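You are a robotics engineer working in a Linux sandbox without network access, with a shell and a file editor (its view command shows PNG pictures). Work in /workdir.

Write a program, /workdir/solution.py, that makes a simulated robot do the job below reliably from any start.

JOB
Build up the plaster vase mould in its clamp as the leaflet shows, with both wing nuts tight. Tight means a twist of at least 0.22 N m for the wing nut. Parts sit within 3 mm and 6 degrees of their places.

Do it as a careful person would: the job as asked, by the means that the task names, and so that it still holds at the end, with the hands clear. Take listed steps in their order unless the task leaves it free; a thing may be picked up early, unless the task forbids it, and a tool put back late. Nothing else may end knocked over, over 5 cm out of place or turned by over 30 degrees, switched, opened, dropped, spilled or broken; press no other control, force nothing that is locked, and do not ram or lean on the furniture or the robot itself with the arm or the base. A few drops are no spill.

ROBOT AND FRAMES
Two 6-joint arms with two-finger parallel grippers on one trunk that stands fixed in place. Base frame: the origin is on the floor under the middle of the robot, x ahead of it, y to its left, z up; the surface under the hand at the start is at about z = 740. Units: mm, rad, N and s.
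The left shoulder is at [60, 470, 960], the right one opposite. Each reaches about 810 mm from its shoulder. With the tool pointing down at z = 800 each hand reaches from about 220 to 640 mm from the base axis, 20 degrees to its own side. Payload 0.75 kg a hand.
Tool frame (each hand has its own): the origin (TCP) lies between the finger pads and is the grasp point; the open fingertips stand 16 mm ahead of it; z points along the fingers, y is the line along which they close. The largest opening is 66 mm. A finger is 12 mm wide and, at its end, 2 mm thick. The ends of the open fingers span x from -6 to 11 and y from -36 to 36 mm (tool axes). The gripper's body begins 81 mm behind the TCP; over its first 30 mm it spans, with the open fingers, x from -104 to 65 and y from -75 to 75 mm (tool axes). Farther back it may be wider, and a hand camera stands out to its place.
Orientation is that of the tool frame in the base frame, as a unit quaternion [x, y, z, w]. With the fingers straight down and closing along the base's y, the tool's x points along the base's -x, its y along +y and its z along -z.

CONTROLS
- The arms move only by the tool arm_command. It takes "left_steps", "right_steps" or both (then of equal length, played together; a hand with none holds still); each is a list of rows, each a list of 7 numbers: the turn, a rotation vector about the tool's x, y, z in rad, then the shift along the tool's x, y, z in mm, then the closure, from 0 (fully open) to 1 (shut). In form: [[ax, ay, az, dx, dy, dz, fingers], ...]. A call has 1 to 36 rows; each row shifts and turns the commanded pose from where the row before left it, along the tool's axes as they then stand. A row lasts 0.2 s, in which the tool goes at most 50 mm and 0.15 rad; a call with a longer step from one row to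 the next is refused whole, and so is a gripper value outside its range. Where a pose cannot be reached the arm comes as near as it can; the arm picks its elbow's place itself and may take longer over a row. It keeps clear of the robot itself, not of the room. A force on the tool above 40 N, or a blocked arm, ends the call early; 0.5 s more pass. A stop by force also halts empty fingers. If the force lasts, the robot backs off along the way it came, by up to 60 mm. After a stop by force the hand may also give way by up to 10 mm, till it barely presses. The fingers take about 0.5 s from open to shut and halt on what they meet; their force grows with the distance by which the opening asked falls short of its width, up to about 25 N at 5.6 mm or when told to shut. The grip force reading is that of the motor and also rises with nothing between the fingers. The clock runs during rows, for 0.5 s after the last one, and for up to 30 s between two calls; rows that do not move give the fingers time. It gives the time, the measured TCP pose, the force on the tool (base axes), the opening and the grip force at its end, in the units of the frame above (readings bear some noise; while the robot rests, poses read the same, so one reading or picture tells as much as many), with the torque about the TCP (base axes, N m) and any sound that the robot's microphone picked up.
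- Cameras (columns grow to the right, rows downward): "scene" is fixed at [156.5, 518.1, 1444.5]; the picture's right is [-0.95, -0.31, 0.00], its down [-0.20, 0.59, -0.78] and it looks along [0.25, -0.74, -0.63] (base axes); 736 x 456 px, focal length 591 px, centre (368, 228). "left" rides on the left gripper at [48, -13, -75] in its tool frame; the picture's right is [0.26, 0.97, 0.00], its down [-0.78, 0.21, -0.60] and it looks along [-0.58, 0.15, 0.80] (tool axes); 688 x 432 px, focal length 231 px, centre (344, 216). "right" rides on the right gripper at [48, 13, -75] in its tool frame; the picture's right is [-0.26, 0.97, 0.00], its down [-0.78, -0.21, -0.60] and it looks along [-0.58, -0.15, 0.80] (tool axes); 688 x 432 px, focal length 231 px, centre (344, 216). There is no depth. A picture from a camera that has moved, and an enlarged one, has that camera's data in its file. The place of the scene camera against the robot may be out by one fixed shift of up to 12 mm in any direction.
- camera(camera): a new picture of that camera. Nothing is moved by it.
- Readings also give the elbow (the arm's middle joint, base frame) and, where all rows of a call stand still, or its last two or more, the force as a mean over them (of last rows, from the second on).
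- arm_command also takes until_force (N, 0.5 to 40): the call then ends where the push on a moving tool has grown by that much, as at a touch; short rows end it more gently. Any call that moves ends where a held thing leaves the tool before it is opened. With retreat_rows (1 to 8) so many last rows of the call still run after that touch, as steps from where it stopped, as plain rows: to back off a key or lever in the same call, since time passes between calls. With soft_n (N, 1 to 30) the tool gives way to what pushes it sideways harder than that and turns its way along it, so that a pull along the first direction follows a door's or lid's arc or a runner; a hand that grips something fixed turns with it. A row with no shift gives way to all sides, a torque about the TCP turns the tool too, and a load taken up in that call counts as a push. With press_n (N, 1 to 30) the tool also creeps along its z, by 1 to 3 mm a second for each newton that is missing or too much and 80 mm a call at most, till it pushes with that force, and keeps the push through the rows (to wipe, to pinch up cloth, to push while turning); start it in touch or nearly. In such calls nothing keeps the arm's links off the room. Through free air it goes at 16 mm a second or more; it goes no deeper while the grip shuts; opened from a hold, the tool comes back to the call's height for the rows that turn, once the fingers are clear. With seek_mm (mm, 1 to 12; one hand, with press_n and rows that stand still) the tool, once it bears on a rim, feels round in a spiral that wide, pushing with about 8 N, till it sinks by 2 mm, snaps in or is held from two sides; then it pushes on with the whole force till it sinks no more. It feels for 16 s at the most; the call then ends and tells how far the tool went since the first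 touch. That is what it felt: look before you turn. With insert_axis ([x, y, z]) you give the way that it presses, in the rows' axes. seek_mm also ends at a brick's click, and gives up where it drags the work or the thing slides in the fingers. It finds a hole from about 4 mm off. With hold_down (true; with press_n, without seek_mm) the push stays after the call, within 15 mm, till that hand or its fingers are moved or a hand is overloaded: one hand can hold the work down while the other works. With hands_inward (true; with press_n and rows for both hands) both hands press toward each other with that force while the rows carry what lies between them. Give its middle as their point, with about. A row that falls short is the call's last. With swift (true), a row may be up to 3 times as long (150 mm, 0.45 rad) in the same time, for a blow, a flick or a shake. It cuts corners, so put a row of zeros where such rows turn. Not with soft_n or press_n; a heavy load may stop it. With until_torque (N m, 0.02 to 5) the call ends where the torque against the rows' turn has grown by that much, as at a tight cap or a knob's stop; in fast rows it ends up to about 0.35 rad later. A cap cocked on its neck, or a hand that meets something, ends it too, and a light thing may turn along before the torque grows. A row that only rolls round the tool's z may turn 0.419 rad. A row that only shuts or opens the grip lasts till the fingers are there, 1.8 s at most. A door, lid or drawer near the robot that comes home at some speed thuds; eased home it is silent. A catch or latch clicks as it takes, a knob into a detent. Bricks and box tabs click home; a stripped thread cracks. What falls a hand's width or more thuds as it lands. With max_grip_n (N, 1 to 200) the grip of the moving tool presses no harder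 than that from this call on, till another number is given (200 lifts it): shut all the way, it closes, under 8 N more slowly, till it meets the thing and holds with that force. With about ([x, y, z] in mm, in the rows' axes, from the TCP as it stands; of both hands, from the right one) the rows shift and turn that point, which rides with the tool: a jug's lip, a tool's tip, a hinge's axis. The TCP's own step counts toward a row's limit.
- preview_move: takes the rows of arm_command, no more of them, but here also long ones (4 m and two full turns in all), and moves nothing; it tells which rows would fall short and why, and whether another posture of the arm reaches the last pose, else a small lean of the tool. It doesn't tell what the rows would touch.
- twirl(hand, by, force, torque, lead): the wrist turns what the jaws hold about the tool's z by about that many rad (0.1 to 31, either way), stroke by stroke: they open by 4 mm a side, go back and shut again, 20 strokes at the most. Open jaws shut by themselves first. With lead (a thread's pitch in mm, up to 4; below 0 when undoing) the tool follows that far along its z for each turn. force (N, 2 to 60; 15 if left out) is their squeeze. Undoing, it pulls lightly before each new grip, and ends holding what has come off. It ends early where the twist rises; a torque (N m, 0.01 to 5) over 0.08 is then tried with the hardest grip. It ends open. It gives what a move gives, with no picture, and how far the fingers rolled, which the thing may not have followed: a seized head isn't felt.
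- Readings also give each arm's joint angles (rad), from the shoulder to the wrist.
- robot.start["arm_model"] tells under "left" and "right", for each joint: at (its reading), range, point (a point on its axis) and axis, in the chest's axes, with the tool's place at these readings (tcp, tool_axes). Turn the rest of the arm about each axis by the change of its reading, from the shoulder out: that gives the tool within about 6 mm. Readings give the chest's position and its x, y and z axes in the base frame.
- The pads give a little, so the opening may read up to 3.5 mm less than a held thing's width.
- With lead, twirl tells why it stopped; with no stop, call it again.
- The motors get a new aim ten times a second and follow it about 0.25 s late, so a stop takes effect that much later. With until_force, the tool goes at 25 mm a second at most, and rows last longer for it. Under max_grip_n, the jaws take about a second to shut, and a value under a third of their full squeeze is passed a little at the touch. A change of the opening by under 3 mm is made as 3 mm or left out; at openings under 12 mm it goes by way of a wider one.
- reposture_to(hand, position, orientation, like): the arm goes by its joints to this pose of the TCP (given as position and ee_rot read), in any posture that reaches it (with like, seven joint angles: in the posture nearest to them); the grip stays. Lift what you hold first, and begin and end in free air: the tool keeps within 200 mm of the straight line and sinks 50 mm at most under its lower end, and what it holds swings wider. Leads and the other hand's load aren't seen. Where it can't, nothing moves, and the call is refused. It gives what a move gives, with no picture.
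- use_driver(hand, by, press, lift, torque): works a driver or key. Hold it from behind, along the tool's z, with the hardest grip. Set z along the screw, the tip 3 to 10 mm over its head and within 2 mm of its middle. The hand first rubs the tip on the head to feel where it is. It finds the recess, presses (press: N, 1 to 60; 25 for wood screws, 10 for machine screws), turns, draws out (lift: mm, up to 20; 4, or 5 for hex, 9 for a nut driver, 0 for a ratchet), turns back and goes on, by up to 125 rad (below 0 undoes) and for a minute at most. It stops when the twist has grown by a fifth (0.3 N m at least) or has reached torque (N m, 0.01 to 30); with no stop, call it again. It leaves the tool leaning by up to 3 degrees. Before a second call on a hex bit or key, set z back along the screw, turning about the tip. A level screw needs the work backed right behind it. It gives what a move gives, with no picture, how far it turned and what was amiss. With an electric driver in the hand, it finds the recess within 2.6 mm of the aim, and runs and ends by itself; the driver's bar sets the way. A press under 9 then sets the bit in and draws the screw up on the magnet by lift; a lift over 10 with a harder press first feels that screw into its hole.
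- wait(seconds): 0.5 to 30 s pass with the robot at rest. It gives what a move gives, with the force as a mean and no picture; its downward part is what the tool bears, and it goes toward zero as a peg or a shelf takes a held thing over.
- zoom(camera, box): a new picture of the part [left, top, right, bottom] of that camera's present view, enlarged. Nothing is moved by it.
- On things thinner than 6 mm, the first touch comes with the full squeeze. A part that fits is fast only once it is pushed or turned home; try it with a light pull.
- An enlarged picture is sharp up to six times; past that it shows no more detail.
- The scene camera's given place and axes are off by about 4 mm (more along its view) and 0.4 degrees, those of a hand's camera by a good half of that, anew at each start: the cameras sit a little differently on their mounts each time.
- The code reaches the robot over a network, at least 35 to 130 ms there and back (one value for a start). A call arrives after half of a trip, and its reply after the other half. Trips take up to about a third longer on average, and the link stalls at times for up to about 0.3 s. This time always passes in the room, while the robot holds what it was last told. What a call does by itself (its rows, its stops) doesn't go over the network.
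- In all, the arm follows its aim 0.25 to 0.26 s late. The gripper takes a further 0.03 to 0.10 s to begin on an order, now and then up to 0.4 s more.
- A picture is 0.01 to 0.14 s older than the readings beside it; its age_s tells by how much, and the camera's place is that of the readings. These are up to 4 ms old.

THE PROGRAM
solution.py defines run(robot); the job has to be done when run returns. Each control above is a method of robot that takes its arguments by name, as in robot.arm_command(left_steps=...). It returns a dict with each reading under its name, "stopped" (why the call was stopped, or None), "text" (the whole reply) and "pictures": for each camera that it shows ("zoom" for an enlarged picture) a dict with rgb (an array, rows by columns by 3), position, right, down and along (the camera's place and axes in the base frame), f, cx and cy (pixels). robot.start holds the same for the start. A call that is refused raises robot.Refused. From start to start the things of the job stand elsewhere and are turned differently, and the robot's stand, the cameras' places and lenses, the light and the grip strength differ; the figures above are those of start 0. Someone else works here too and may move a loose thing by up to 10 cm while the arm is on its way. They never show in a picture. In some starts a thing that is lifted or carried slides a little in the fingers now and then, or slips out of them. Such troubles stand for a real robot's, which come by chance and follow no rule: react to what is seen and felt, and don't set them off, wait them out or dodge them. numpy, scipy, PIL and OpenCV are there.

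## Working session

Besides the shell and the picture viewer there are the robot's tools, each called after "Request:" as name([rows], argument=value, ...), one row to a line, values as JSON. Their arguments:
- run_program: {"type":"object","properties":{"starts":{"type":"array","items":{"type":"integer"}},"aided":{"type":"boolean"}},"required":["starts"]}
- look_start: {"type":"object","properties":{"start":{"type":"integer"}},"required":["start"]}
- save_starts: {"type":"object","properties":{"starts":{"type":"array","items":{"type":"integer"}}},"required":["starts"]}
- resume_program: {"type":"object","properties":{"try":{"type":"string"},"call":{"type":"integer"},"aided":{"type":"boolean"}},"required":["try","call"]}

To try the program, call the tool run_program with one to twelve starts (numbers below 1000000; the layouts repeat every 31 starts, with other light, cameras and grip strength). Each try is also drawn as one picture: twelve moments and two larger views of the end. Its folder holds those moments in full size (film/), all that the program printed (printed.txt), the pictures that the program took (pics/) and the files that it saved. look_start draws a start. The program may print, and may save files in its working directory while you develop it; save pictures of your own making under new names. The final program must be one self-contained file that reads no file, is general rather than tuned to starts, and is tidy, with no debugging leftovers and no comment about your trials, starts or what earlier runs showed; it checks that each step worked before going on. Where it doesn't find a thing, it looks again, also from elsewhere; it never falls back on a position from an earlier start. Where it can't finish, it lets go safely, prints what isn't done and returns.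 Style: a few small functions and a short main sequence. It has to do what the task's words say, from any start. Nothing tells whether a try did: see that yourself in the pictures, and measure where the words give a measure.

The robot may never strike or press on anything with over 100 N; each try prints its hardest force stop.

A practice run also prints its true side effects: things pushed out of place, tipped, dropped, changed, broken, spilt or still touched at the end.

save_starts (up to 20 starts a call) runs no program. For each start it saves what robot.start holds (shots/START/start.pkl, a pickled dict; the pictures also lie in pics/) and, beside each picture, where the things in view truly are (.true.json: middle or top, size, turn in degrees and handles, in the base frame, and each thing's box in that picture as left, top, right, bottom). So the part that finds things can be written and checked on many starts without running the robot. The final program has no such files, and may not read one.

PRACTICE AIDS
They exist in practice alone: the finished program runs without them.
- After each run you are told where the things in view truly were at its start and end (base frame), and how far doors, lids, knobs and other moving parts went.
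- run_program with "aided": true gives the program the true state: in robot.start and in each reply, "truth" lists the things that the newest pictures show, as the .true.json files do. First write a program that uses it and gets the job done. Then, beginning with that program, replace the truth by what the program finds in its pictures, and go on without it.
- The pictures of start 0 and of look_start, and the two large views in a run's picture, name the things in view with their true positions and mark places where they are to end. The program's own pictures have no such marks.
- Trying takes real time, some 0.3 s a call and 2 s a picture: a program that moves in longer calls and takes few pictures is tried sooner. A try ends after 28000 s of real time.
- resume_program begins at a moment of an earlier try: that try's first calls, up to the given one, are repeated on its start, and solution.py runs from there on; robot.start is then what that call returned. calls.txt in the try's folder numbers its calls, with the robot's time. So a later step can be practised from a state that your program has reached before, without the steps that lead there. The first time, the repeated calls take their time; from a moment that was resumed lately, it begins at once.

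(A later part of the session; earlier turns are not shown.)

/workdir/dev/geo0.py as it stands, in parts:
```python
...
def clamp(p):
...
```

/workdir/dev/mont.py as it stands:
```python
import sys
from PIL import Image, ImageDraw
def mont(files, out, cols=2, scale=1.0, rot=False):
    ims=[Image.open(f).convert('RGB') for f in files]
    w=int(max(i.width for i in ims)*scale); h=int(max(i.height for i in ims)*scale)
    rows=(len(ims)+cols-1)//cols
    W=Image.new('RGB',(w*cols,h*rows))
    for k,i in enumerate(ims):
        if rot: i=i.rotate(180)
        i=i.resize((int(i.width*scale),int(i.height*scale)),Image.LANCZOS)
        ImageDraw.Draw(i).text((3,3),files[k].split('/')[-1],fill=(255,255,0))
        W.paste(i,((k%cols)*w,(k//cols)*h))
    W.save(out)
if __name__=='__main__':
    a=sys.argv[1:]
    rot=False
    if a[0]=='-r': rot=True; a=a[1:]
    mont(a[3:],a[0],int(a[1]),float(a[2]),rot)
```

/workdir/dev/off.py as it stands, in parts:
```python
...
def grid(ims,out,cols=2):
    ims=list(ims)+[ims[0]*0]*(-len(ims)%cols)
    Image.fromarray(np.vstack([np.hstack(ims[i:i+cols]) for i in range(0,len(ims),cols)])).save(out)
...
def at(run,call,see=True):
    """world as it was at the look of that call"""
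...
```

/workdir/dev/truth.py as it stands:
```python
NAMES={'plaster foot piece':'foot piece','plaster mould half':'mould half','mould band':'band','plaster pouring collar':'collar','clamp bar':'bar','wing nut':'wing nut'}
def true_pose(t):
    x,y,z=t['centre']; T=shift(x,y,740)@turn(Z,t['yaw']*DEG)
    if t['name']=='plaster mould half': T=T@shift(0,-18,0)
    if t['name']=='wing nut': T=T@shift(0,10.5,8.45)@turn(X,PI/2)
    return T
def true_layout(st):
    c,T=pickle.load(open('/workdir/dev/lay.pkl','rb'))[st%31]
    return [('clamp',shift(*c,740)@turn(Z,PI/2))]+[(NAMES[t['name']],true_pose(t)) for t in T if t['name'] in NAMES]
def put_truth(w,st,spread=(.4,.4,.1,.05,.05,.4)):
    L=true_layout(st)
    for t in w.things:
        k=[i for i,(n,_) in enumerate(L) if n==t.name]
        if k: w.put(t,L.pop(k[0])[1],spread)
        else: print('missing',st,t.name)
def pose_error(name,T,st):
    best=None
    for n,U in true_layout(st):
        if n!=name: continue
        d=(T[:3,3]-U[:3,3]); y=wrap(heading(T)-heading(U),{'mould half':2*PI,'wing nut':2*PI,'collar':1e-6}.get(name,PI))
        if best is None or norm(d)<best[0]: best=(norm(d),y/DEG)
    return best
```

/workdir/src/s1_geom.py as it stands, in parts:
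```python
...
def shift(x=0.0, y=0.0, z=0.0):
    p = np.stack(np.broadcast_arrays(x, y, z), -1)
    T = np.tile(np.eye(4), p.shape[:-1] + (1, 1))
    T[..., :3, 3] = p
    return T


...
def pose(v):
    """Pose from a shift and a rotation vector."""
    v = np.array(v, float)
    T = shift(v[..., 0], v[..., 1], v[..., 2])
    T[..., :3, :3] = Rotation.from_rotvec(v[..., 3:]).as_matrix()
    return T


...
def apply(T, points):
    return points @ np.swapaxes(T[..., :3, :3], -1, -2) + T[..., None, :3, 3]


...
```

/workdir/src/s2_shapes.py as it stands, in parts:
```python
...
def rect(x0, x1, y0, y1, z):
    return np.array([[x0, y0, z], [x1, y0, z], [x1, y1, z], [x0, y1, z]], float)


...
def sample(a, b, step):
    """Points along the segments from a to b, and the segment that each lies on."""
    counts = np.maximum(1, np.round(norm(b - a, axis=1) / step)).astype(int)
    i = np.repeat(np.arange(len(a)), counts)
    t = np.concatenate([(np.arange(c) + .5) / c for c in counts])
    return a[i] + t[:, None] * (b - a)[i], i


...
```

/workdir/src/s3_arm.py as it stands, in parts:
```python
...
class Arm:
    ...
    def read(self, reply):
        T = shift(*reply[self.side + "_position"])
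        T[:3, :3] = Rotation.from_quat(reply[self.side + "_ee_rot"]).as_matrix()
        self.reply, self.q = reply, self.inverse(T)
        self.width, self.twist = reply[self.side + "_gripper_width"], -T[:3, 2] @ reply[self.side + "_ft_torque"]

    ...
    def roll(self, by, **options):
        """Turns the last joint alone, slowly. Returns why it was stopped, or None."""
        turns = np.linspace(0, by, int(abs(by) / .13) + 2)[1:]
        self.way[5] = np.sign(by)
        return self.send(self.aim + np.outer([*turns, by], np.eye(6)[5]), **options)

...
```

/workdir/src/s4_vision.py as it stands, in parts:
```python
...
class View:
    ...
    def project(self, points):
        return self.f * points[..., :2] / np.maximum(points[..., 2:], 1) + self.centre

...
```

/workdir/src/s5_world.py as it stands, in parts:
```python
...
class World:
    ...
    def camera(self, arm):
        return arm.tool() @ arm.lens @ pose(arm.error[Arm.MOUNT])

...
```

View /tmp/a.png

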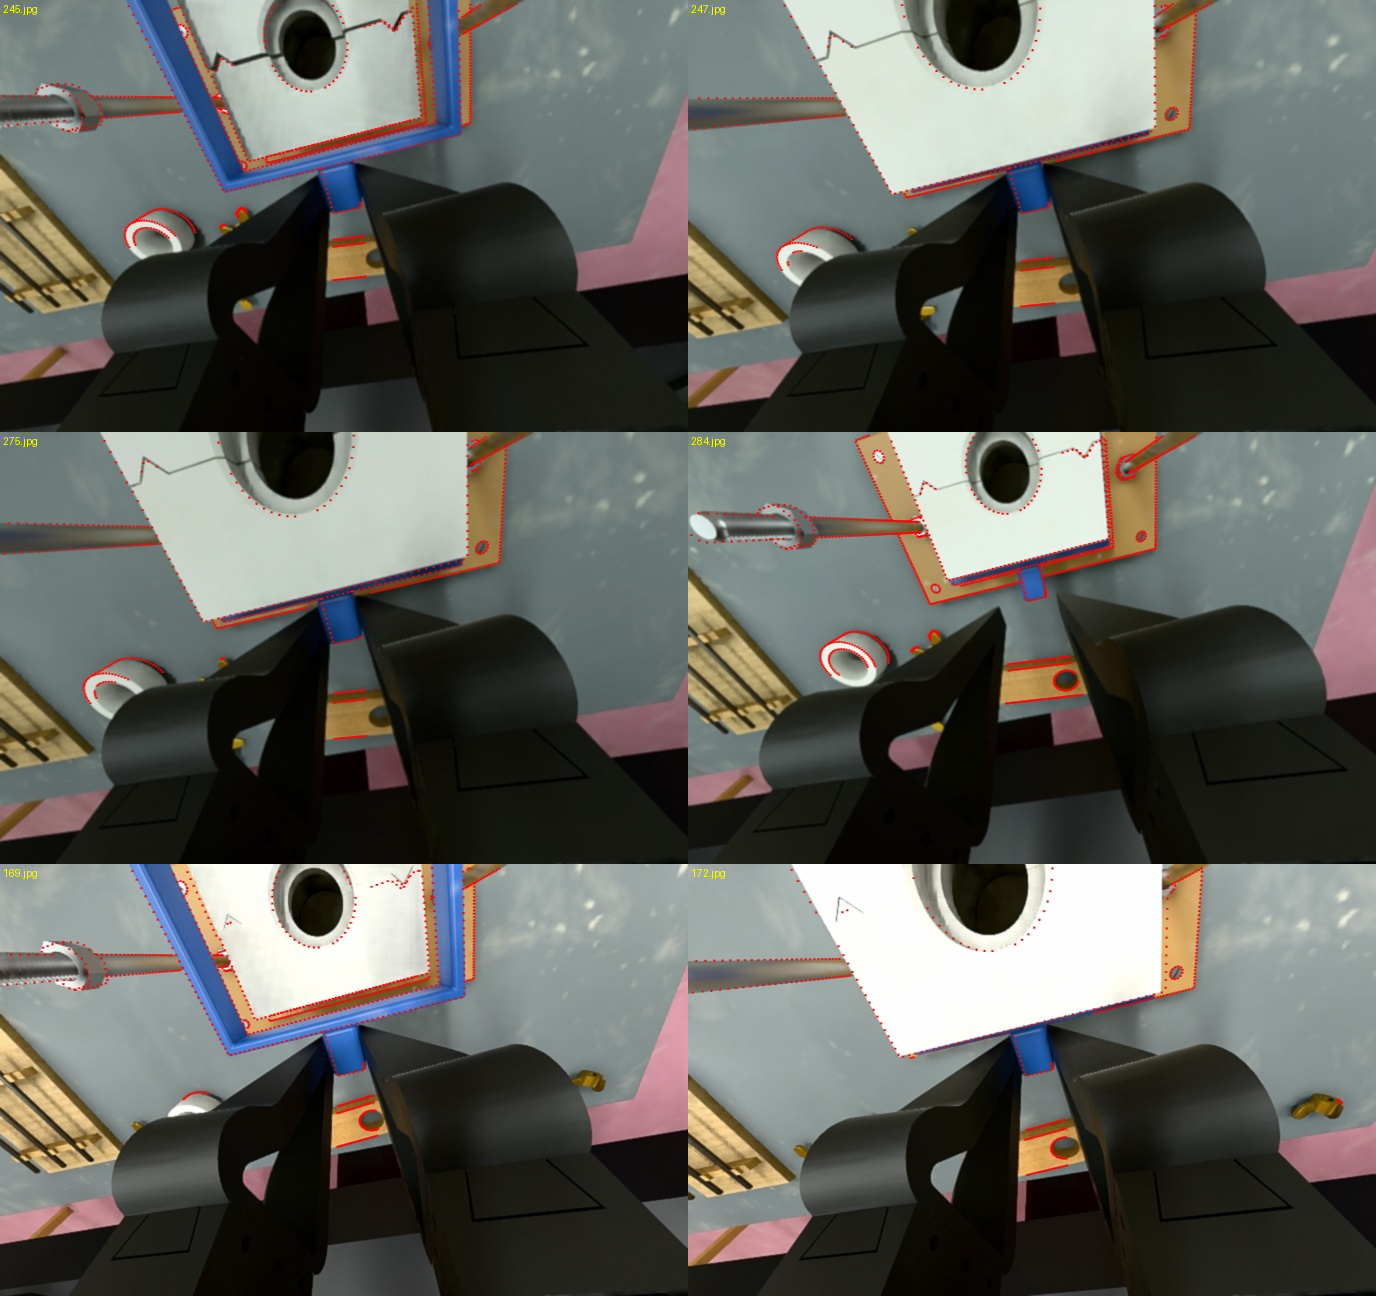

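```bash
cd /workdir && sed -n '188,239p;264,282p;374,390p' runs/020_start0/log.txt | cut -c1-170; echo; sed -n '156,183p' runs/020_start11/log.txt | cut -c1-170
```

```text
139 PICK right mould half w28 lean 14 tw 0 at [218.8 199.2   0.4   0.    0.  -60.9] t411
141   travel [ 3.  -2.8 -3.1  1.3  0.7 -0. ]
143   travel [ 0.5 -1.2  2.8  0.5  1.1 -0.4]
144 look r fi97 cl85 ba100 mo98 co85 wi83 wi100 dtool [ 1.4 -0.2  0.9  0.2  0.6 -0.1] 
145   move  miss [ 0.6  0.5  0.2  0.4  0.4 -0.1] F [0.3 1.6 2.7]
146 look r fi98 ba100 mo94 co90 wi95 wi91 dtool [-0.4  0.1 -0.3 -0.1 -0.3  0.1] 
147   move  miss [-0.9 -0.2  0.5 -0.3 -0.   0.3] F [-1.6 -0.4  1.4]
147   trim True [-0.9 -0.2  0.5 -0.3 -0.   0.3]
148   move  miss [-0.6  0.2  0.8  0.1 -0.   0. ] F [-1.7 -6.1  1.2]
149   grip 0 -> 27.0 25.1N
150   move  miss [ 0.9  5.9 12.3  1.4 -0.2  0.5] F [-0.4  1.3 -6.9]
151 look r ba100 mo89 co96 wi90 wi85 dtool [-0.3 -0.1  0.  -0.1 -0.2  0. ] dheld[ 7.9 -1.7 -0.8  0.1 -4.1  4.5]
151   pick in hand vs plan [ 7.6 -1.1 -0.   0.2 -4.2  4.6]
151   plan right goal final w28 lean 10 t445
151 INSERT  t445
154   travel [ 1.8 -1.5 -5.8 -1.   0.3 -0.4]
155 look r cl96 ba100 ba51 fo97 mo86 mo86 wi83 wi87 dtool [-1.2 -0.2 -0.3  0.3  0.  -0.1] dheld[ 0.6  0.1 -0.3  0.2 -0.2  0.3]
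156   move  miss [ 1.4 -0.4 -1.9 -0.3 -0.1  0.1] F [-6.3 -4.2 -1.6]
157 look r cl94 ba100 ba51 fo100 mo84 mo88 wi82 wi98 dtool [ 0.   0.2 -0.  -0.   0.   0. ] dheld[-1.   0.8  0.1  0.7 -0.2  0. ]
158   move  miss [-0.5 -1.4 -0.7 -0.2  0.2  0.1] F [ 0.7  0.4 -0.4]
160   trim True [-0.2  0.2  1.1  0.3  0.2 -0.1]
161 look r cl95 ba100 ba50 fo95 mo83 mo88 wi84 wi100 dtool [ 0.3  0.1  0.1 -0.1  0.  -0. ] dheld[-0.   0.5 -0.1  0.4 -0.1  0. ]
162   move touch miss [ -2.8  -6.8 -14.6  -1.    1.   -0.5] F [-3.4 -0.5 15.5]
163   move touch miss [ -3.3  -7.8 -15.5  -1.3   1.   -0.3] F [-8.5 -5.6 11.4]
164 look r cl94 ba100 ba51 mo85 mo51 wi86 wi97 dtool [-0.   0.2 -0.4  0.   0.  -0.1] dheld[-1.6  0.2 -0.   0.   1.1 -1.8]
165   move  miss [-1.1 -1.3  1.6 -0.4 -0.   0.1] F [ 4.   4.2 -5.9]
166 look r cl93 ba100 ba!40 fo93 mo81 mo55 wi83 wi98 dtool [ 0.1 -0.  -0.2 -0.   0.1  0.1] dheld[ 1.5  0.4 -0.5  0.4 -0.9  0.9]
167   move  miss [ 0.  -0.7 -2.8 -0.   0.2 -0.1] F [-1.2 -1.8  0.8]
169   trim True [-0.2  0.2  0.7 -0.  -0.2  0.1]
170 look r cl93 ba100 ba52 fo93 mo78 mo!49 wi81 wi100 dtool [ 0.4 -0.1  0.3 -0.1 -0.  -0. ] dheld[ 0.1  0.3 -0.1  0.2 -0.   0.1]
171   move touch miss [-1.  -0.9 -5.2 -0.4  0.2  0. ] F [ 1.6 -2.6 11.3]
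172   move touch miss [-2.5 -1.3 -6.6 -0.4  0.5 -0.2] F [-4.4 -5.1  3.9]
173 look r cl93 ba100 ba59 fo93 mo86 mo57 wi85 dtool [-0.1  0.4  0.2 -0.1 -0.   0. ] dheld[-1.1  0.6 -0.   0.5  0.8 -0.2]
174   move  miss [ 2.   2.1  3.9  0.5 -0.3 -0. ] F [ 1.2  1.  -7.1]
175 look r cl95 ba100 ba56 fo93 mo88 mo56 wi85 wi100 dtool [-0.2 -0.2 -0.  -0.   0.1  0. ] dheld[ 0.4  0.7 -0.2  0.6 -0.2  0. ]
176   move  miss [-1.8 -1.1 -2.6 -0.   0.4 -0.1] F [ 4.7  3.7 -1.9]
177   trim True [ 0.8  0.6 -0.   0.4 -0.  -0.2]
178 look r cl97 ba100 ba57 fo93 mo84 mo52 wi90 wi100 dtool [ 0.1  0.4 -0.  -0.  -0.1 -0. ] dheld[ 0.   0.5 -0.1  0.4  0.   0. ]
180   trim True [ 0.7  0.   0.6  0.2 -0.3 -0.6]
181 look r cl95 ba100 ba58 fo95 mo86 mo!47 wi85 wi100 dtool [-0.  -0.3 -0.  -0.1  0.   0. ] dheld[ 0.1  0.5 -0.2  0.4 -0.   0. ]
182   move touch miss [-1.1 -1.4 -5.8 -0.1  0.2 -0.2] F [-1.1 -3.9  9.7]
183   move touch miss [-1.8 -1.7 -6.6 -0.7  0.4  0.2] F [-2.2 -4.7  5.4]
184 look r cl92 ba100 ba62 fo93 mo85 mo52 wi92 wi96 dtool [-0.   0.3 -0.1  0.  -0.1  0. ] dheld[-0.8 -0.2  0.  -0.1  0.5 -0.4]
185   move  miss [ 2.3  0.2  3.3  0.3 -0.4 -0.1] F [ 1.2  1.1 -7.5]
186 look r cl94 ba100 ba62 fo93 mo88 mo51 wi91 wi100 dtool [ 0.1 -0.2  0.1 -0.   0.  -0. ] dheld[ 0.1  0.2 -0.2  0.2 -0.   0. ]
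187   move  miss [-1.8 -0.8 -3.1 -0.1  0.3 -0.2] F [ 3.5  2.9 -1.2]
193   trim False [-0.8 -1.1 -2.9 -0.5  0.3 -0.2]
194 look r cl96 ba100 ba61 fo95 mo88 mo56 wi86 wi100 dtool [0.1 0.1 0.1 0.  0.1 0. ] dheld[ 0.1  0.1 -0.1  0.1 -0.   0. ]
195   move touch miss [-0.1 -1.4 -5.4 -0.5  0.1  0.3] F [-1.4 -4.  11. ]
196   move touch miss [-1.7 -1.7 -6.5 -0.6  0.3  0.3] F [-5.7 -5.2  4.7]
197 look r cl88 ba100 ba61 fo93 mo84 mo50 wi90 wi100 dtool [ 0.   0.2 -0.   0.1  0.  -0. ] dheld[-0.2 -0.6  0.1 -0.5  0.1 -0.5]
197 TROUBLE the mould half does not go into its place
215   plan right goal final w28 lean 2 t619
215 INSERT  t619
217   travel [ 0.   0.9 -0.   0.4  0.4 -0.1]
218 look r cl92 ba100 fo81 mo89 mo72 dtool [-1.2  0.1 -0.4  0.3 -0.2 -0.7] dheld[-0.  -0.6 -0.1 -0.4  0.  -0.1]
219   move  miss [-1.4  1.7  0.7 -0.   0.2  0.1] F [-5.7 -5.6 -2.1]
220 look r cl94 ba99 fo94 mo88 mo83 dtool [-0.2  0.1 -0.4 -0.1  0.   0. ] dheld[ 0.   0.5 -0.2  0.4  0.1  0.1]
221   move  miss [ 0.1 -0.4 -0.8  0.1 -0.2  0. ] F [0.6 0.6 0.3]
221   trim True [ 0.1 -0.4 -0.8  0.1 -0.2  0. ]
222 look r cl87 ba99 fo94 mo86 mo85 dtool [ 0.2  0.1  0.2 -0.   0.  -0. ] dheld[-0.3  0.1  0.   0.1  0.2  0.1]
223   move touch miss [-0.8 -0.9 -3.8  0.1  0.2  0. ] F [-1.4 -1.6 10.4]
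224 look r cl93 ba100 fo87 mo87 mo70 dtool [ 0.2 -0.1 -0.1 -0.  -0.1 -0. ] dheld[-0.3 -0.1  0.1 -0.   0.1 -0.1]
225   move touch miss [ 1.4 -1.2 -1.8  0.   0.1  0.1] F [-8.8 -5.5  0.7]
226   trim True [ 0.3 -0.4 -0.9 -0.1  0.1  0.1]
226   insert [ 0.2 -0.4 36.9 -0.1 -0.1 -0.1]
227   grip 37.7 -> 37.8 0.1N
228   move  miss [-0.6  1.8  1.1  0.2  0.   0.4] F [-0.5  0.4 -4.4]
229 look r fi98 cl94 ba100 fo98 mo91 mo80 dtool [0.2 0.2 0.1 0.1 0.  0. ] 
229   release fo[  -0.2   -0.7   18.7   -0.4    0.  -179.9] mo[ 0.9 -0.8 36.3  0.2 -0.4 -0.2] mo[  0.2  -1.2  37.1   0.4   0.2 179.8]
229   misfit mould half [1.  0.3 0.5]
294   plan right goal final w54 lean 15 t861
294 INSERT  t861
296   travel [-2.  -0.4 -5.7 -0.9  0.2 -0.1]
297 look r cl94 ba100 ba63 fo79 mo!35 mo70 co75 wi!45 dtool [-0.6 -0.2  0.6 -0.2 -0.1 -0.1] dheld[ 0.1  0.  -1.4 -0.4 -1.9  0.1]
298   move  miss [ 0.5 -1.3 -2.4 -0.3 -0.1 -0.1] F [2.9 0.7 2.3]
299 look r cl94 ba100 ba51 fo93 mo58 mo69 co78 wi85 dtool [-0.4  0.7  0.1 -0.1  0.  -0. ] dheld[-0.   0.  -0.1  0.1 -0.3  0.4]
300   move  miss [-0.4 -0.9 -0.8 -0.2 -0.3 -0.1] F [1.8 0.6 2.7]
301   trim True [-0.1  0.3  0.3  1.   0.2  0.1]
302 look r cl91 ba100 ba51 fo98 mo53 mo60 co74 wi85 dtool [-0.  -0.2  0.1 -0.1  0.1  0.1] dheld[-0.2  0.1  0.1  0.2  0.4  0.2]
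303   move touch miss [-0.5 -0.5 -1.  -0.   0.1  0.3] F [1.7 0.4 6.8]
304 look r cl89 ba99 ba!49 fo89 mo52 mo59 co88 wi84 dtool [ 0.2  0.2 -0.2 -0.  -0.1 -0.1] dheld[-0.   0.1  0.1  0.1 -0.3  0.2]
304   insert [  0.9  -1.7 109.3   0.2  -0.3  59.9]
305   grip 63.3 -> 62.9 0.0N
306   move  miss [ 1.1  1.6  3.   0.1 -0.2  0.2] F [ 0.9  0.  -3.9]
307 look r fi99 cl93 ba100 ba59 fo90 mo60 mo65 co80 wi84 wi83 dtool [ 0.2 -0.3  0.4  0.1  0.  -0. ] 
307   release ba[-0.1 -2.  81.1 -3.9  0.2 -0.1] fo[  -0.1   -0.7   18.6   -0.2    0.  -179.9] mo[ 1.2 -1.4 36.4 -0.  -0.4  0. ] mo[  0.2  -1.4  36.9   0.4   0.1 179.9] co
307   misfit collar [2.4 2.8 0.6]

119   plan left goal final w28 lean 12 t344
119 INSERT  t344
121   travel [ 0.4  2.8  1.4  0.2  0.2 -0.2]
122 look l cl87 ba98 fo83 mo87 mo82 co88 wi87 dtool [-1.1  0.4 -0.9  0.   0.  -0.1] dheld[-0.5  0.5 -0.   0.4  0.2  1.9]
123   move  miss [ 0.9 -2.9  1.4 -0.4 -0.3 -0.1] F [-7.6  8.5 -1.8]
124 look l cl89 ba99 fo80 mo96 mo93 co96 wi85 dtool [ 0.3  0.3  0.   0.   0.  -0. ] dheld[-2.2  0.5 -0.9  0.3  1.7  0.6]
125   move  miss [ 0.  -0.8  0.6  0.   0.1 -0. ] F [-8.3 11.6 -3.3]
125   trim True [ 0.  -0.8  0.6  0.   0.1 -0. ]
126 look l cl91 ba100 fo93 mo87 mo90 co88 wi82 dtool [ 0.3 -0.1  0.  -0.   0.1  0.1] dheld[ 0.   0.1 -0.1  0.1 -0.   0. ]
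127   move touch miss [ 0.1  0.1 -5.4 -0.   0.2  0.2] F [-3.7  5.9  6.6]
128   move touch miss [-1.7  1.6 -6.   0.5  0.2  0.1] F [  8.7 -10.3   3.6]
129 look l cl92 ba100 fo91 mo!12 mo98 co95 wi85 dtool [ 0.  -0.1 -0.4  0.  -0.  -0. ] dheld[ 0.2 -1.2  0.3 -0.9 -0.1  0.3]
130   move  miss [ 0.   0.  -0.4 -0.1 -0.3 -0.1] F [-10.1  13.2  -4.1]
131 look l cl91 ba100 fo93 mo!26 mo96 co93 wi87 dtool [-0.3  0.   0.2  0.   0.   0. ] dheld[-0.  -0.6  0.1 -0.5  0.   0.1]
132   move  miss [-0.8 -0.7  1.7 -0.1  0.2 -0.1] F [ 2.4 -3.2 -0.3]
133   trim True [-0.6 -0.6  0.3  0.1 -0.  -0.1]
134 look l cl90 ba100 fo91 mo!22 mo99 co96 wi91 dtool [ 0.   0.3 -0.  -0.   0.  -0. ] dheld[-0.  -0.3  0.1 -0.2  0.   0. ]
135   move touch miss [-1.1  0.9 -4.7  0.3  0.1  0. ] F [ 4.7 -4.8  8.8]
136   move touch miss [-1.1  1.6 -5.7  0.3  0.3 -0.2] F [  9.2 -11.7   1.8]
137 look l cl90 ba100 fo91 mo!15 mo97 co91 wi88 dtool [ 0.1 -0.2 -0.2  0.  -0.   0.1] dheld[ 0.  -0.3  0.1 -0.2 -0.   0.1]
138   move touch miss [ 1.1  1.2 -3.4  0.1  0.1  0.1] F [-10.3  12.3  -1.1]
139   trim True [-0.5  0.3 -2.   0.1  0.3  0.2]
139   insert [-1.1  0.2 38.  -0.3  0.1 -0.2]
140   grip 37.4 -> 37.5 0.1N
141   move  miss [-1.1 -0.3 -4.9  0.1  0.4 -0.1] F [-4.4  5.6 -0.2]
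142 look l fi99 cl93 ba100 fo97 mo!29 mo96 co90 wi85 dtool [-0.2  0.9  0.4  0.  -0.   0. ] 
142   release fo[  -0.8    0.8   18.8    0.2    0.5 -180. ] mo[   0.2    0.9   37.2    0.2   -0.3 -179.5] mo[ 1.6  0.2 36.3  0.4 -1.8 -0.5]
142   misfit mould half [2.5 0.3 1.9]
```

```bash
cd /workdir && python3 dev/mont.py /tmp/a.png 2 1 runs/020_start0/ov/{161,173,304}.jpg runs/020_start11/ov/{126,129,142}.jpg
```

```text
(no output)
```

View /tmp/a.png

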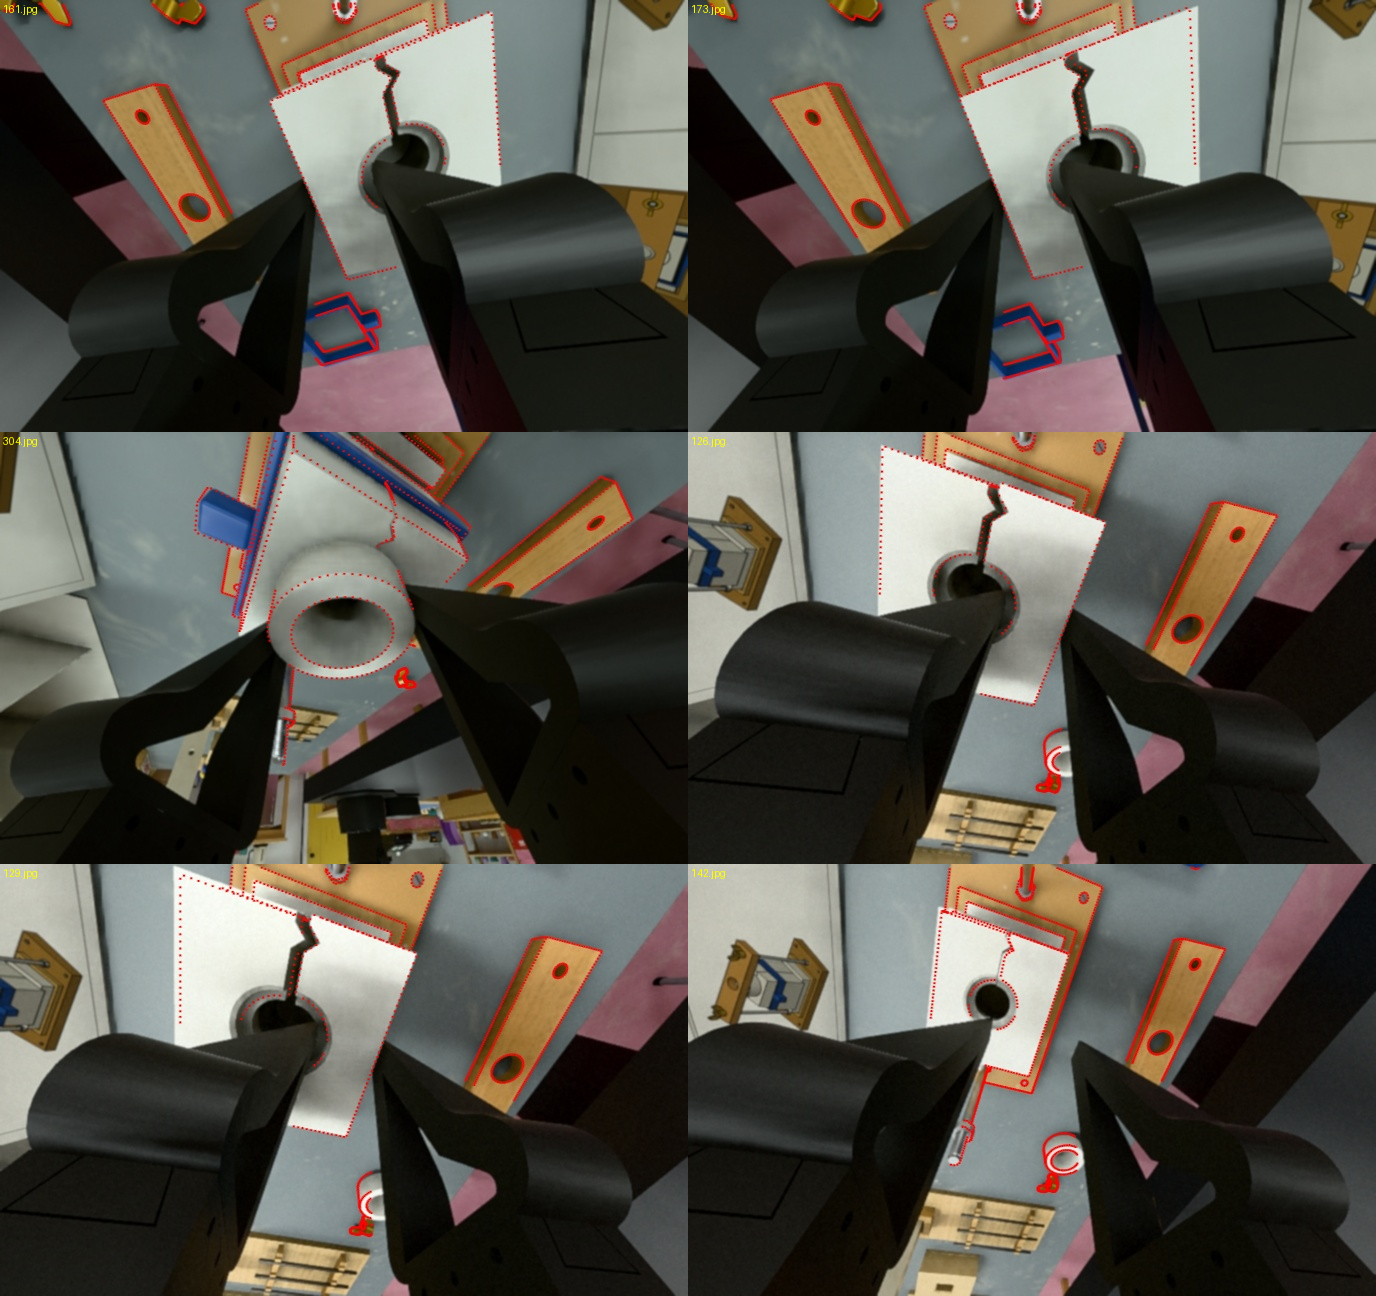

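```bash
cd /workdir && export OMP_NUM_THREADS=1 OPENBLAS_NUM_THREADS=1; cat > /tmp/t2.py <<'E'
exec(open('/workdir/dev/off.py').read())
ims=[]
for run,call in (('020_start9',83),('020_start9',85),('020_start11',8),('020_start13',8)):
    calls=sorted(int(f[-7:-4]) for f in glob.glob(f'/workdir/runs/{run}/ov/*.pic')); call=min(calls,key=lambda c:abs(c-call))
    w,arm,pic=at(run,call); im=np.array(pic['rgb']); B=inv(w.camera(arm)); C=w.clamp.pose[:3,3]; print(C)
    def dots(P,c):
        for u in arm.view.project(apply(B,P)): cv2.circle(im,(int(u[0]),int(u[1])),1,c,-1)
    for x,c in ((-240,(255,0,0)),(-260,(255,255,0)),(-220,(0,255,0))): dots(C+np.c_[np.full(60,x),np.linspace(-400,400,60),np.zeros(60)],c)
    for y,c in ((-300,(255,0,0)),(-320,(255,255,0)),(-280,(0,255,0))): dots(C+np.c_[np.linspace(-260,200,60),np.full(60,y),np.zeros(60)],c)
    dots(np.c_[np.full(60,185),np.linspace(-400,400,60),np.full(60,833)],(0,255,255))
    dots(apply(shift(*C),sample(rect(39,74,-700,-266,102),np.roll(rect(39,74,-700,-266,102),1,0),8)[0]),(255,0,255))
    ims.append(im)
grid(ims,'/tmp/a.png')
E
python3 /tmp/t2.py; grep NUT runs/019_start3/log.txt | head -8 | cut -c1-200;  grep NUT runs/018_start3/log.txt | head -8 | cut -c1-200
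```

```text
[439.6  17.  739.9]
[439.6  17.  739.9]
[452.2 -33.  740. ]
[447.7 -26.  740. ]
 76 NUT start [-81.   -0.3 159.3  -0.1   0.2 164.9] F [8.2 4.1 2.3] Tq [-9. 22. 10.] w 15.7 roll -0.83 -0.83
 77 NUT pulled [-81.2  -0.  159.6   0.2   0.3 164.7] F [ 12.2   9.5 -17.8] Tq [ 30. -36.  -3.] w 15.7 roll -0.83 -0.83
 78 NUT pulled [-81.1   0.1 159.7   0.1   0.4 164.7] F [ 17.4  11.3 -15.1] Tq [13. -6.  2.] w 15.7 roll -0.83 -0.82
 79 NUT pulled [-81.2   0.1 159.7   0.1   0.4 164.7] F [ 15.1   9.1 -17.9] Tq [ 15. -25.  -9.] w 15.7 roll -0.83 -0.82
 80 NUT seen [-81.   -0.  158.5   0.   -0.1 171.9] F [ 15.1   9.1 -17.9] Tq [ 15. -25.  -9.] w 15.7 roll -0.83 -0.82
 78 NUT free [ -80.4    0.6  158.9    0.    -0.5 -144.5] F [ 1.6 -0.4  4.2] Tq [-7. 13.  4.] w 25.8 roll -1.63 -1.64
 80 NUT free [ -80.5    0.6  159.    -0.3   -0.5 -144.5] F [2.1 0.8 2.6] Tq [-3. 19.  4.] w 47.8 roll -1.63 -1.64
 82 NUT centred [ -80.5    0.6  158.9   -0.3   -0.6 -144.5] F [-8.9 -4.6 -2.4] Tq [ 15. -17. -11.] w 47.8 roll -1.64 -1.64
 85 NUT stroke -1.74 [ -80.5    0.6  158.9   -0.3   -0.6 -144.5] F [-7.7 -3.6  0.2] Tq [ 13. -18.  -3.] w 24.1 roll 2.89 2.90
 87 NUT seen -41 [-81.6   0.7 157.1   0.6  -0.2  -7.8] F [-2.   0.4  1.1] Tq [-10.   9.   1.] w 48.1 roll 2.89 2.90
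 90 NUT stroke -0.97 [-81.6   0.7 157.1   0.6  -0.2  -7.8] F [0.9 0.9 3.1] Tq [-2. 18.  7.] w 24.1 roll 2.89 2.90
 92 NUT seen -42 [-82.    0.8 156.1   0.2  -1.5 173. ] F [0.4 0.4 1.7] Tq [-10.  12.   8.] w 48.1 roll 2.89 2.90
 95 NUT stroke -0.98 [-82.    0.8 156.1   0.2  -1.5 173. ] F [1.6 1.8 3.5] Tq [-7. 20.  9.] w 24.9 roll 2.89 2.90
```

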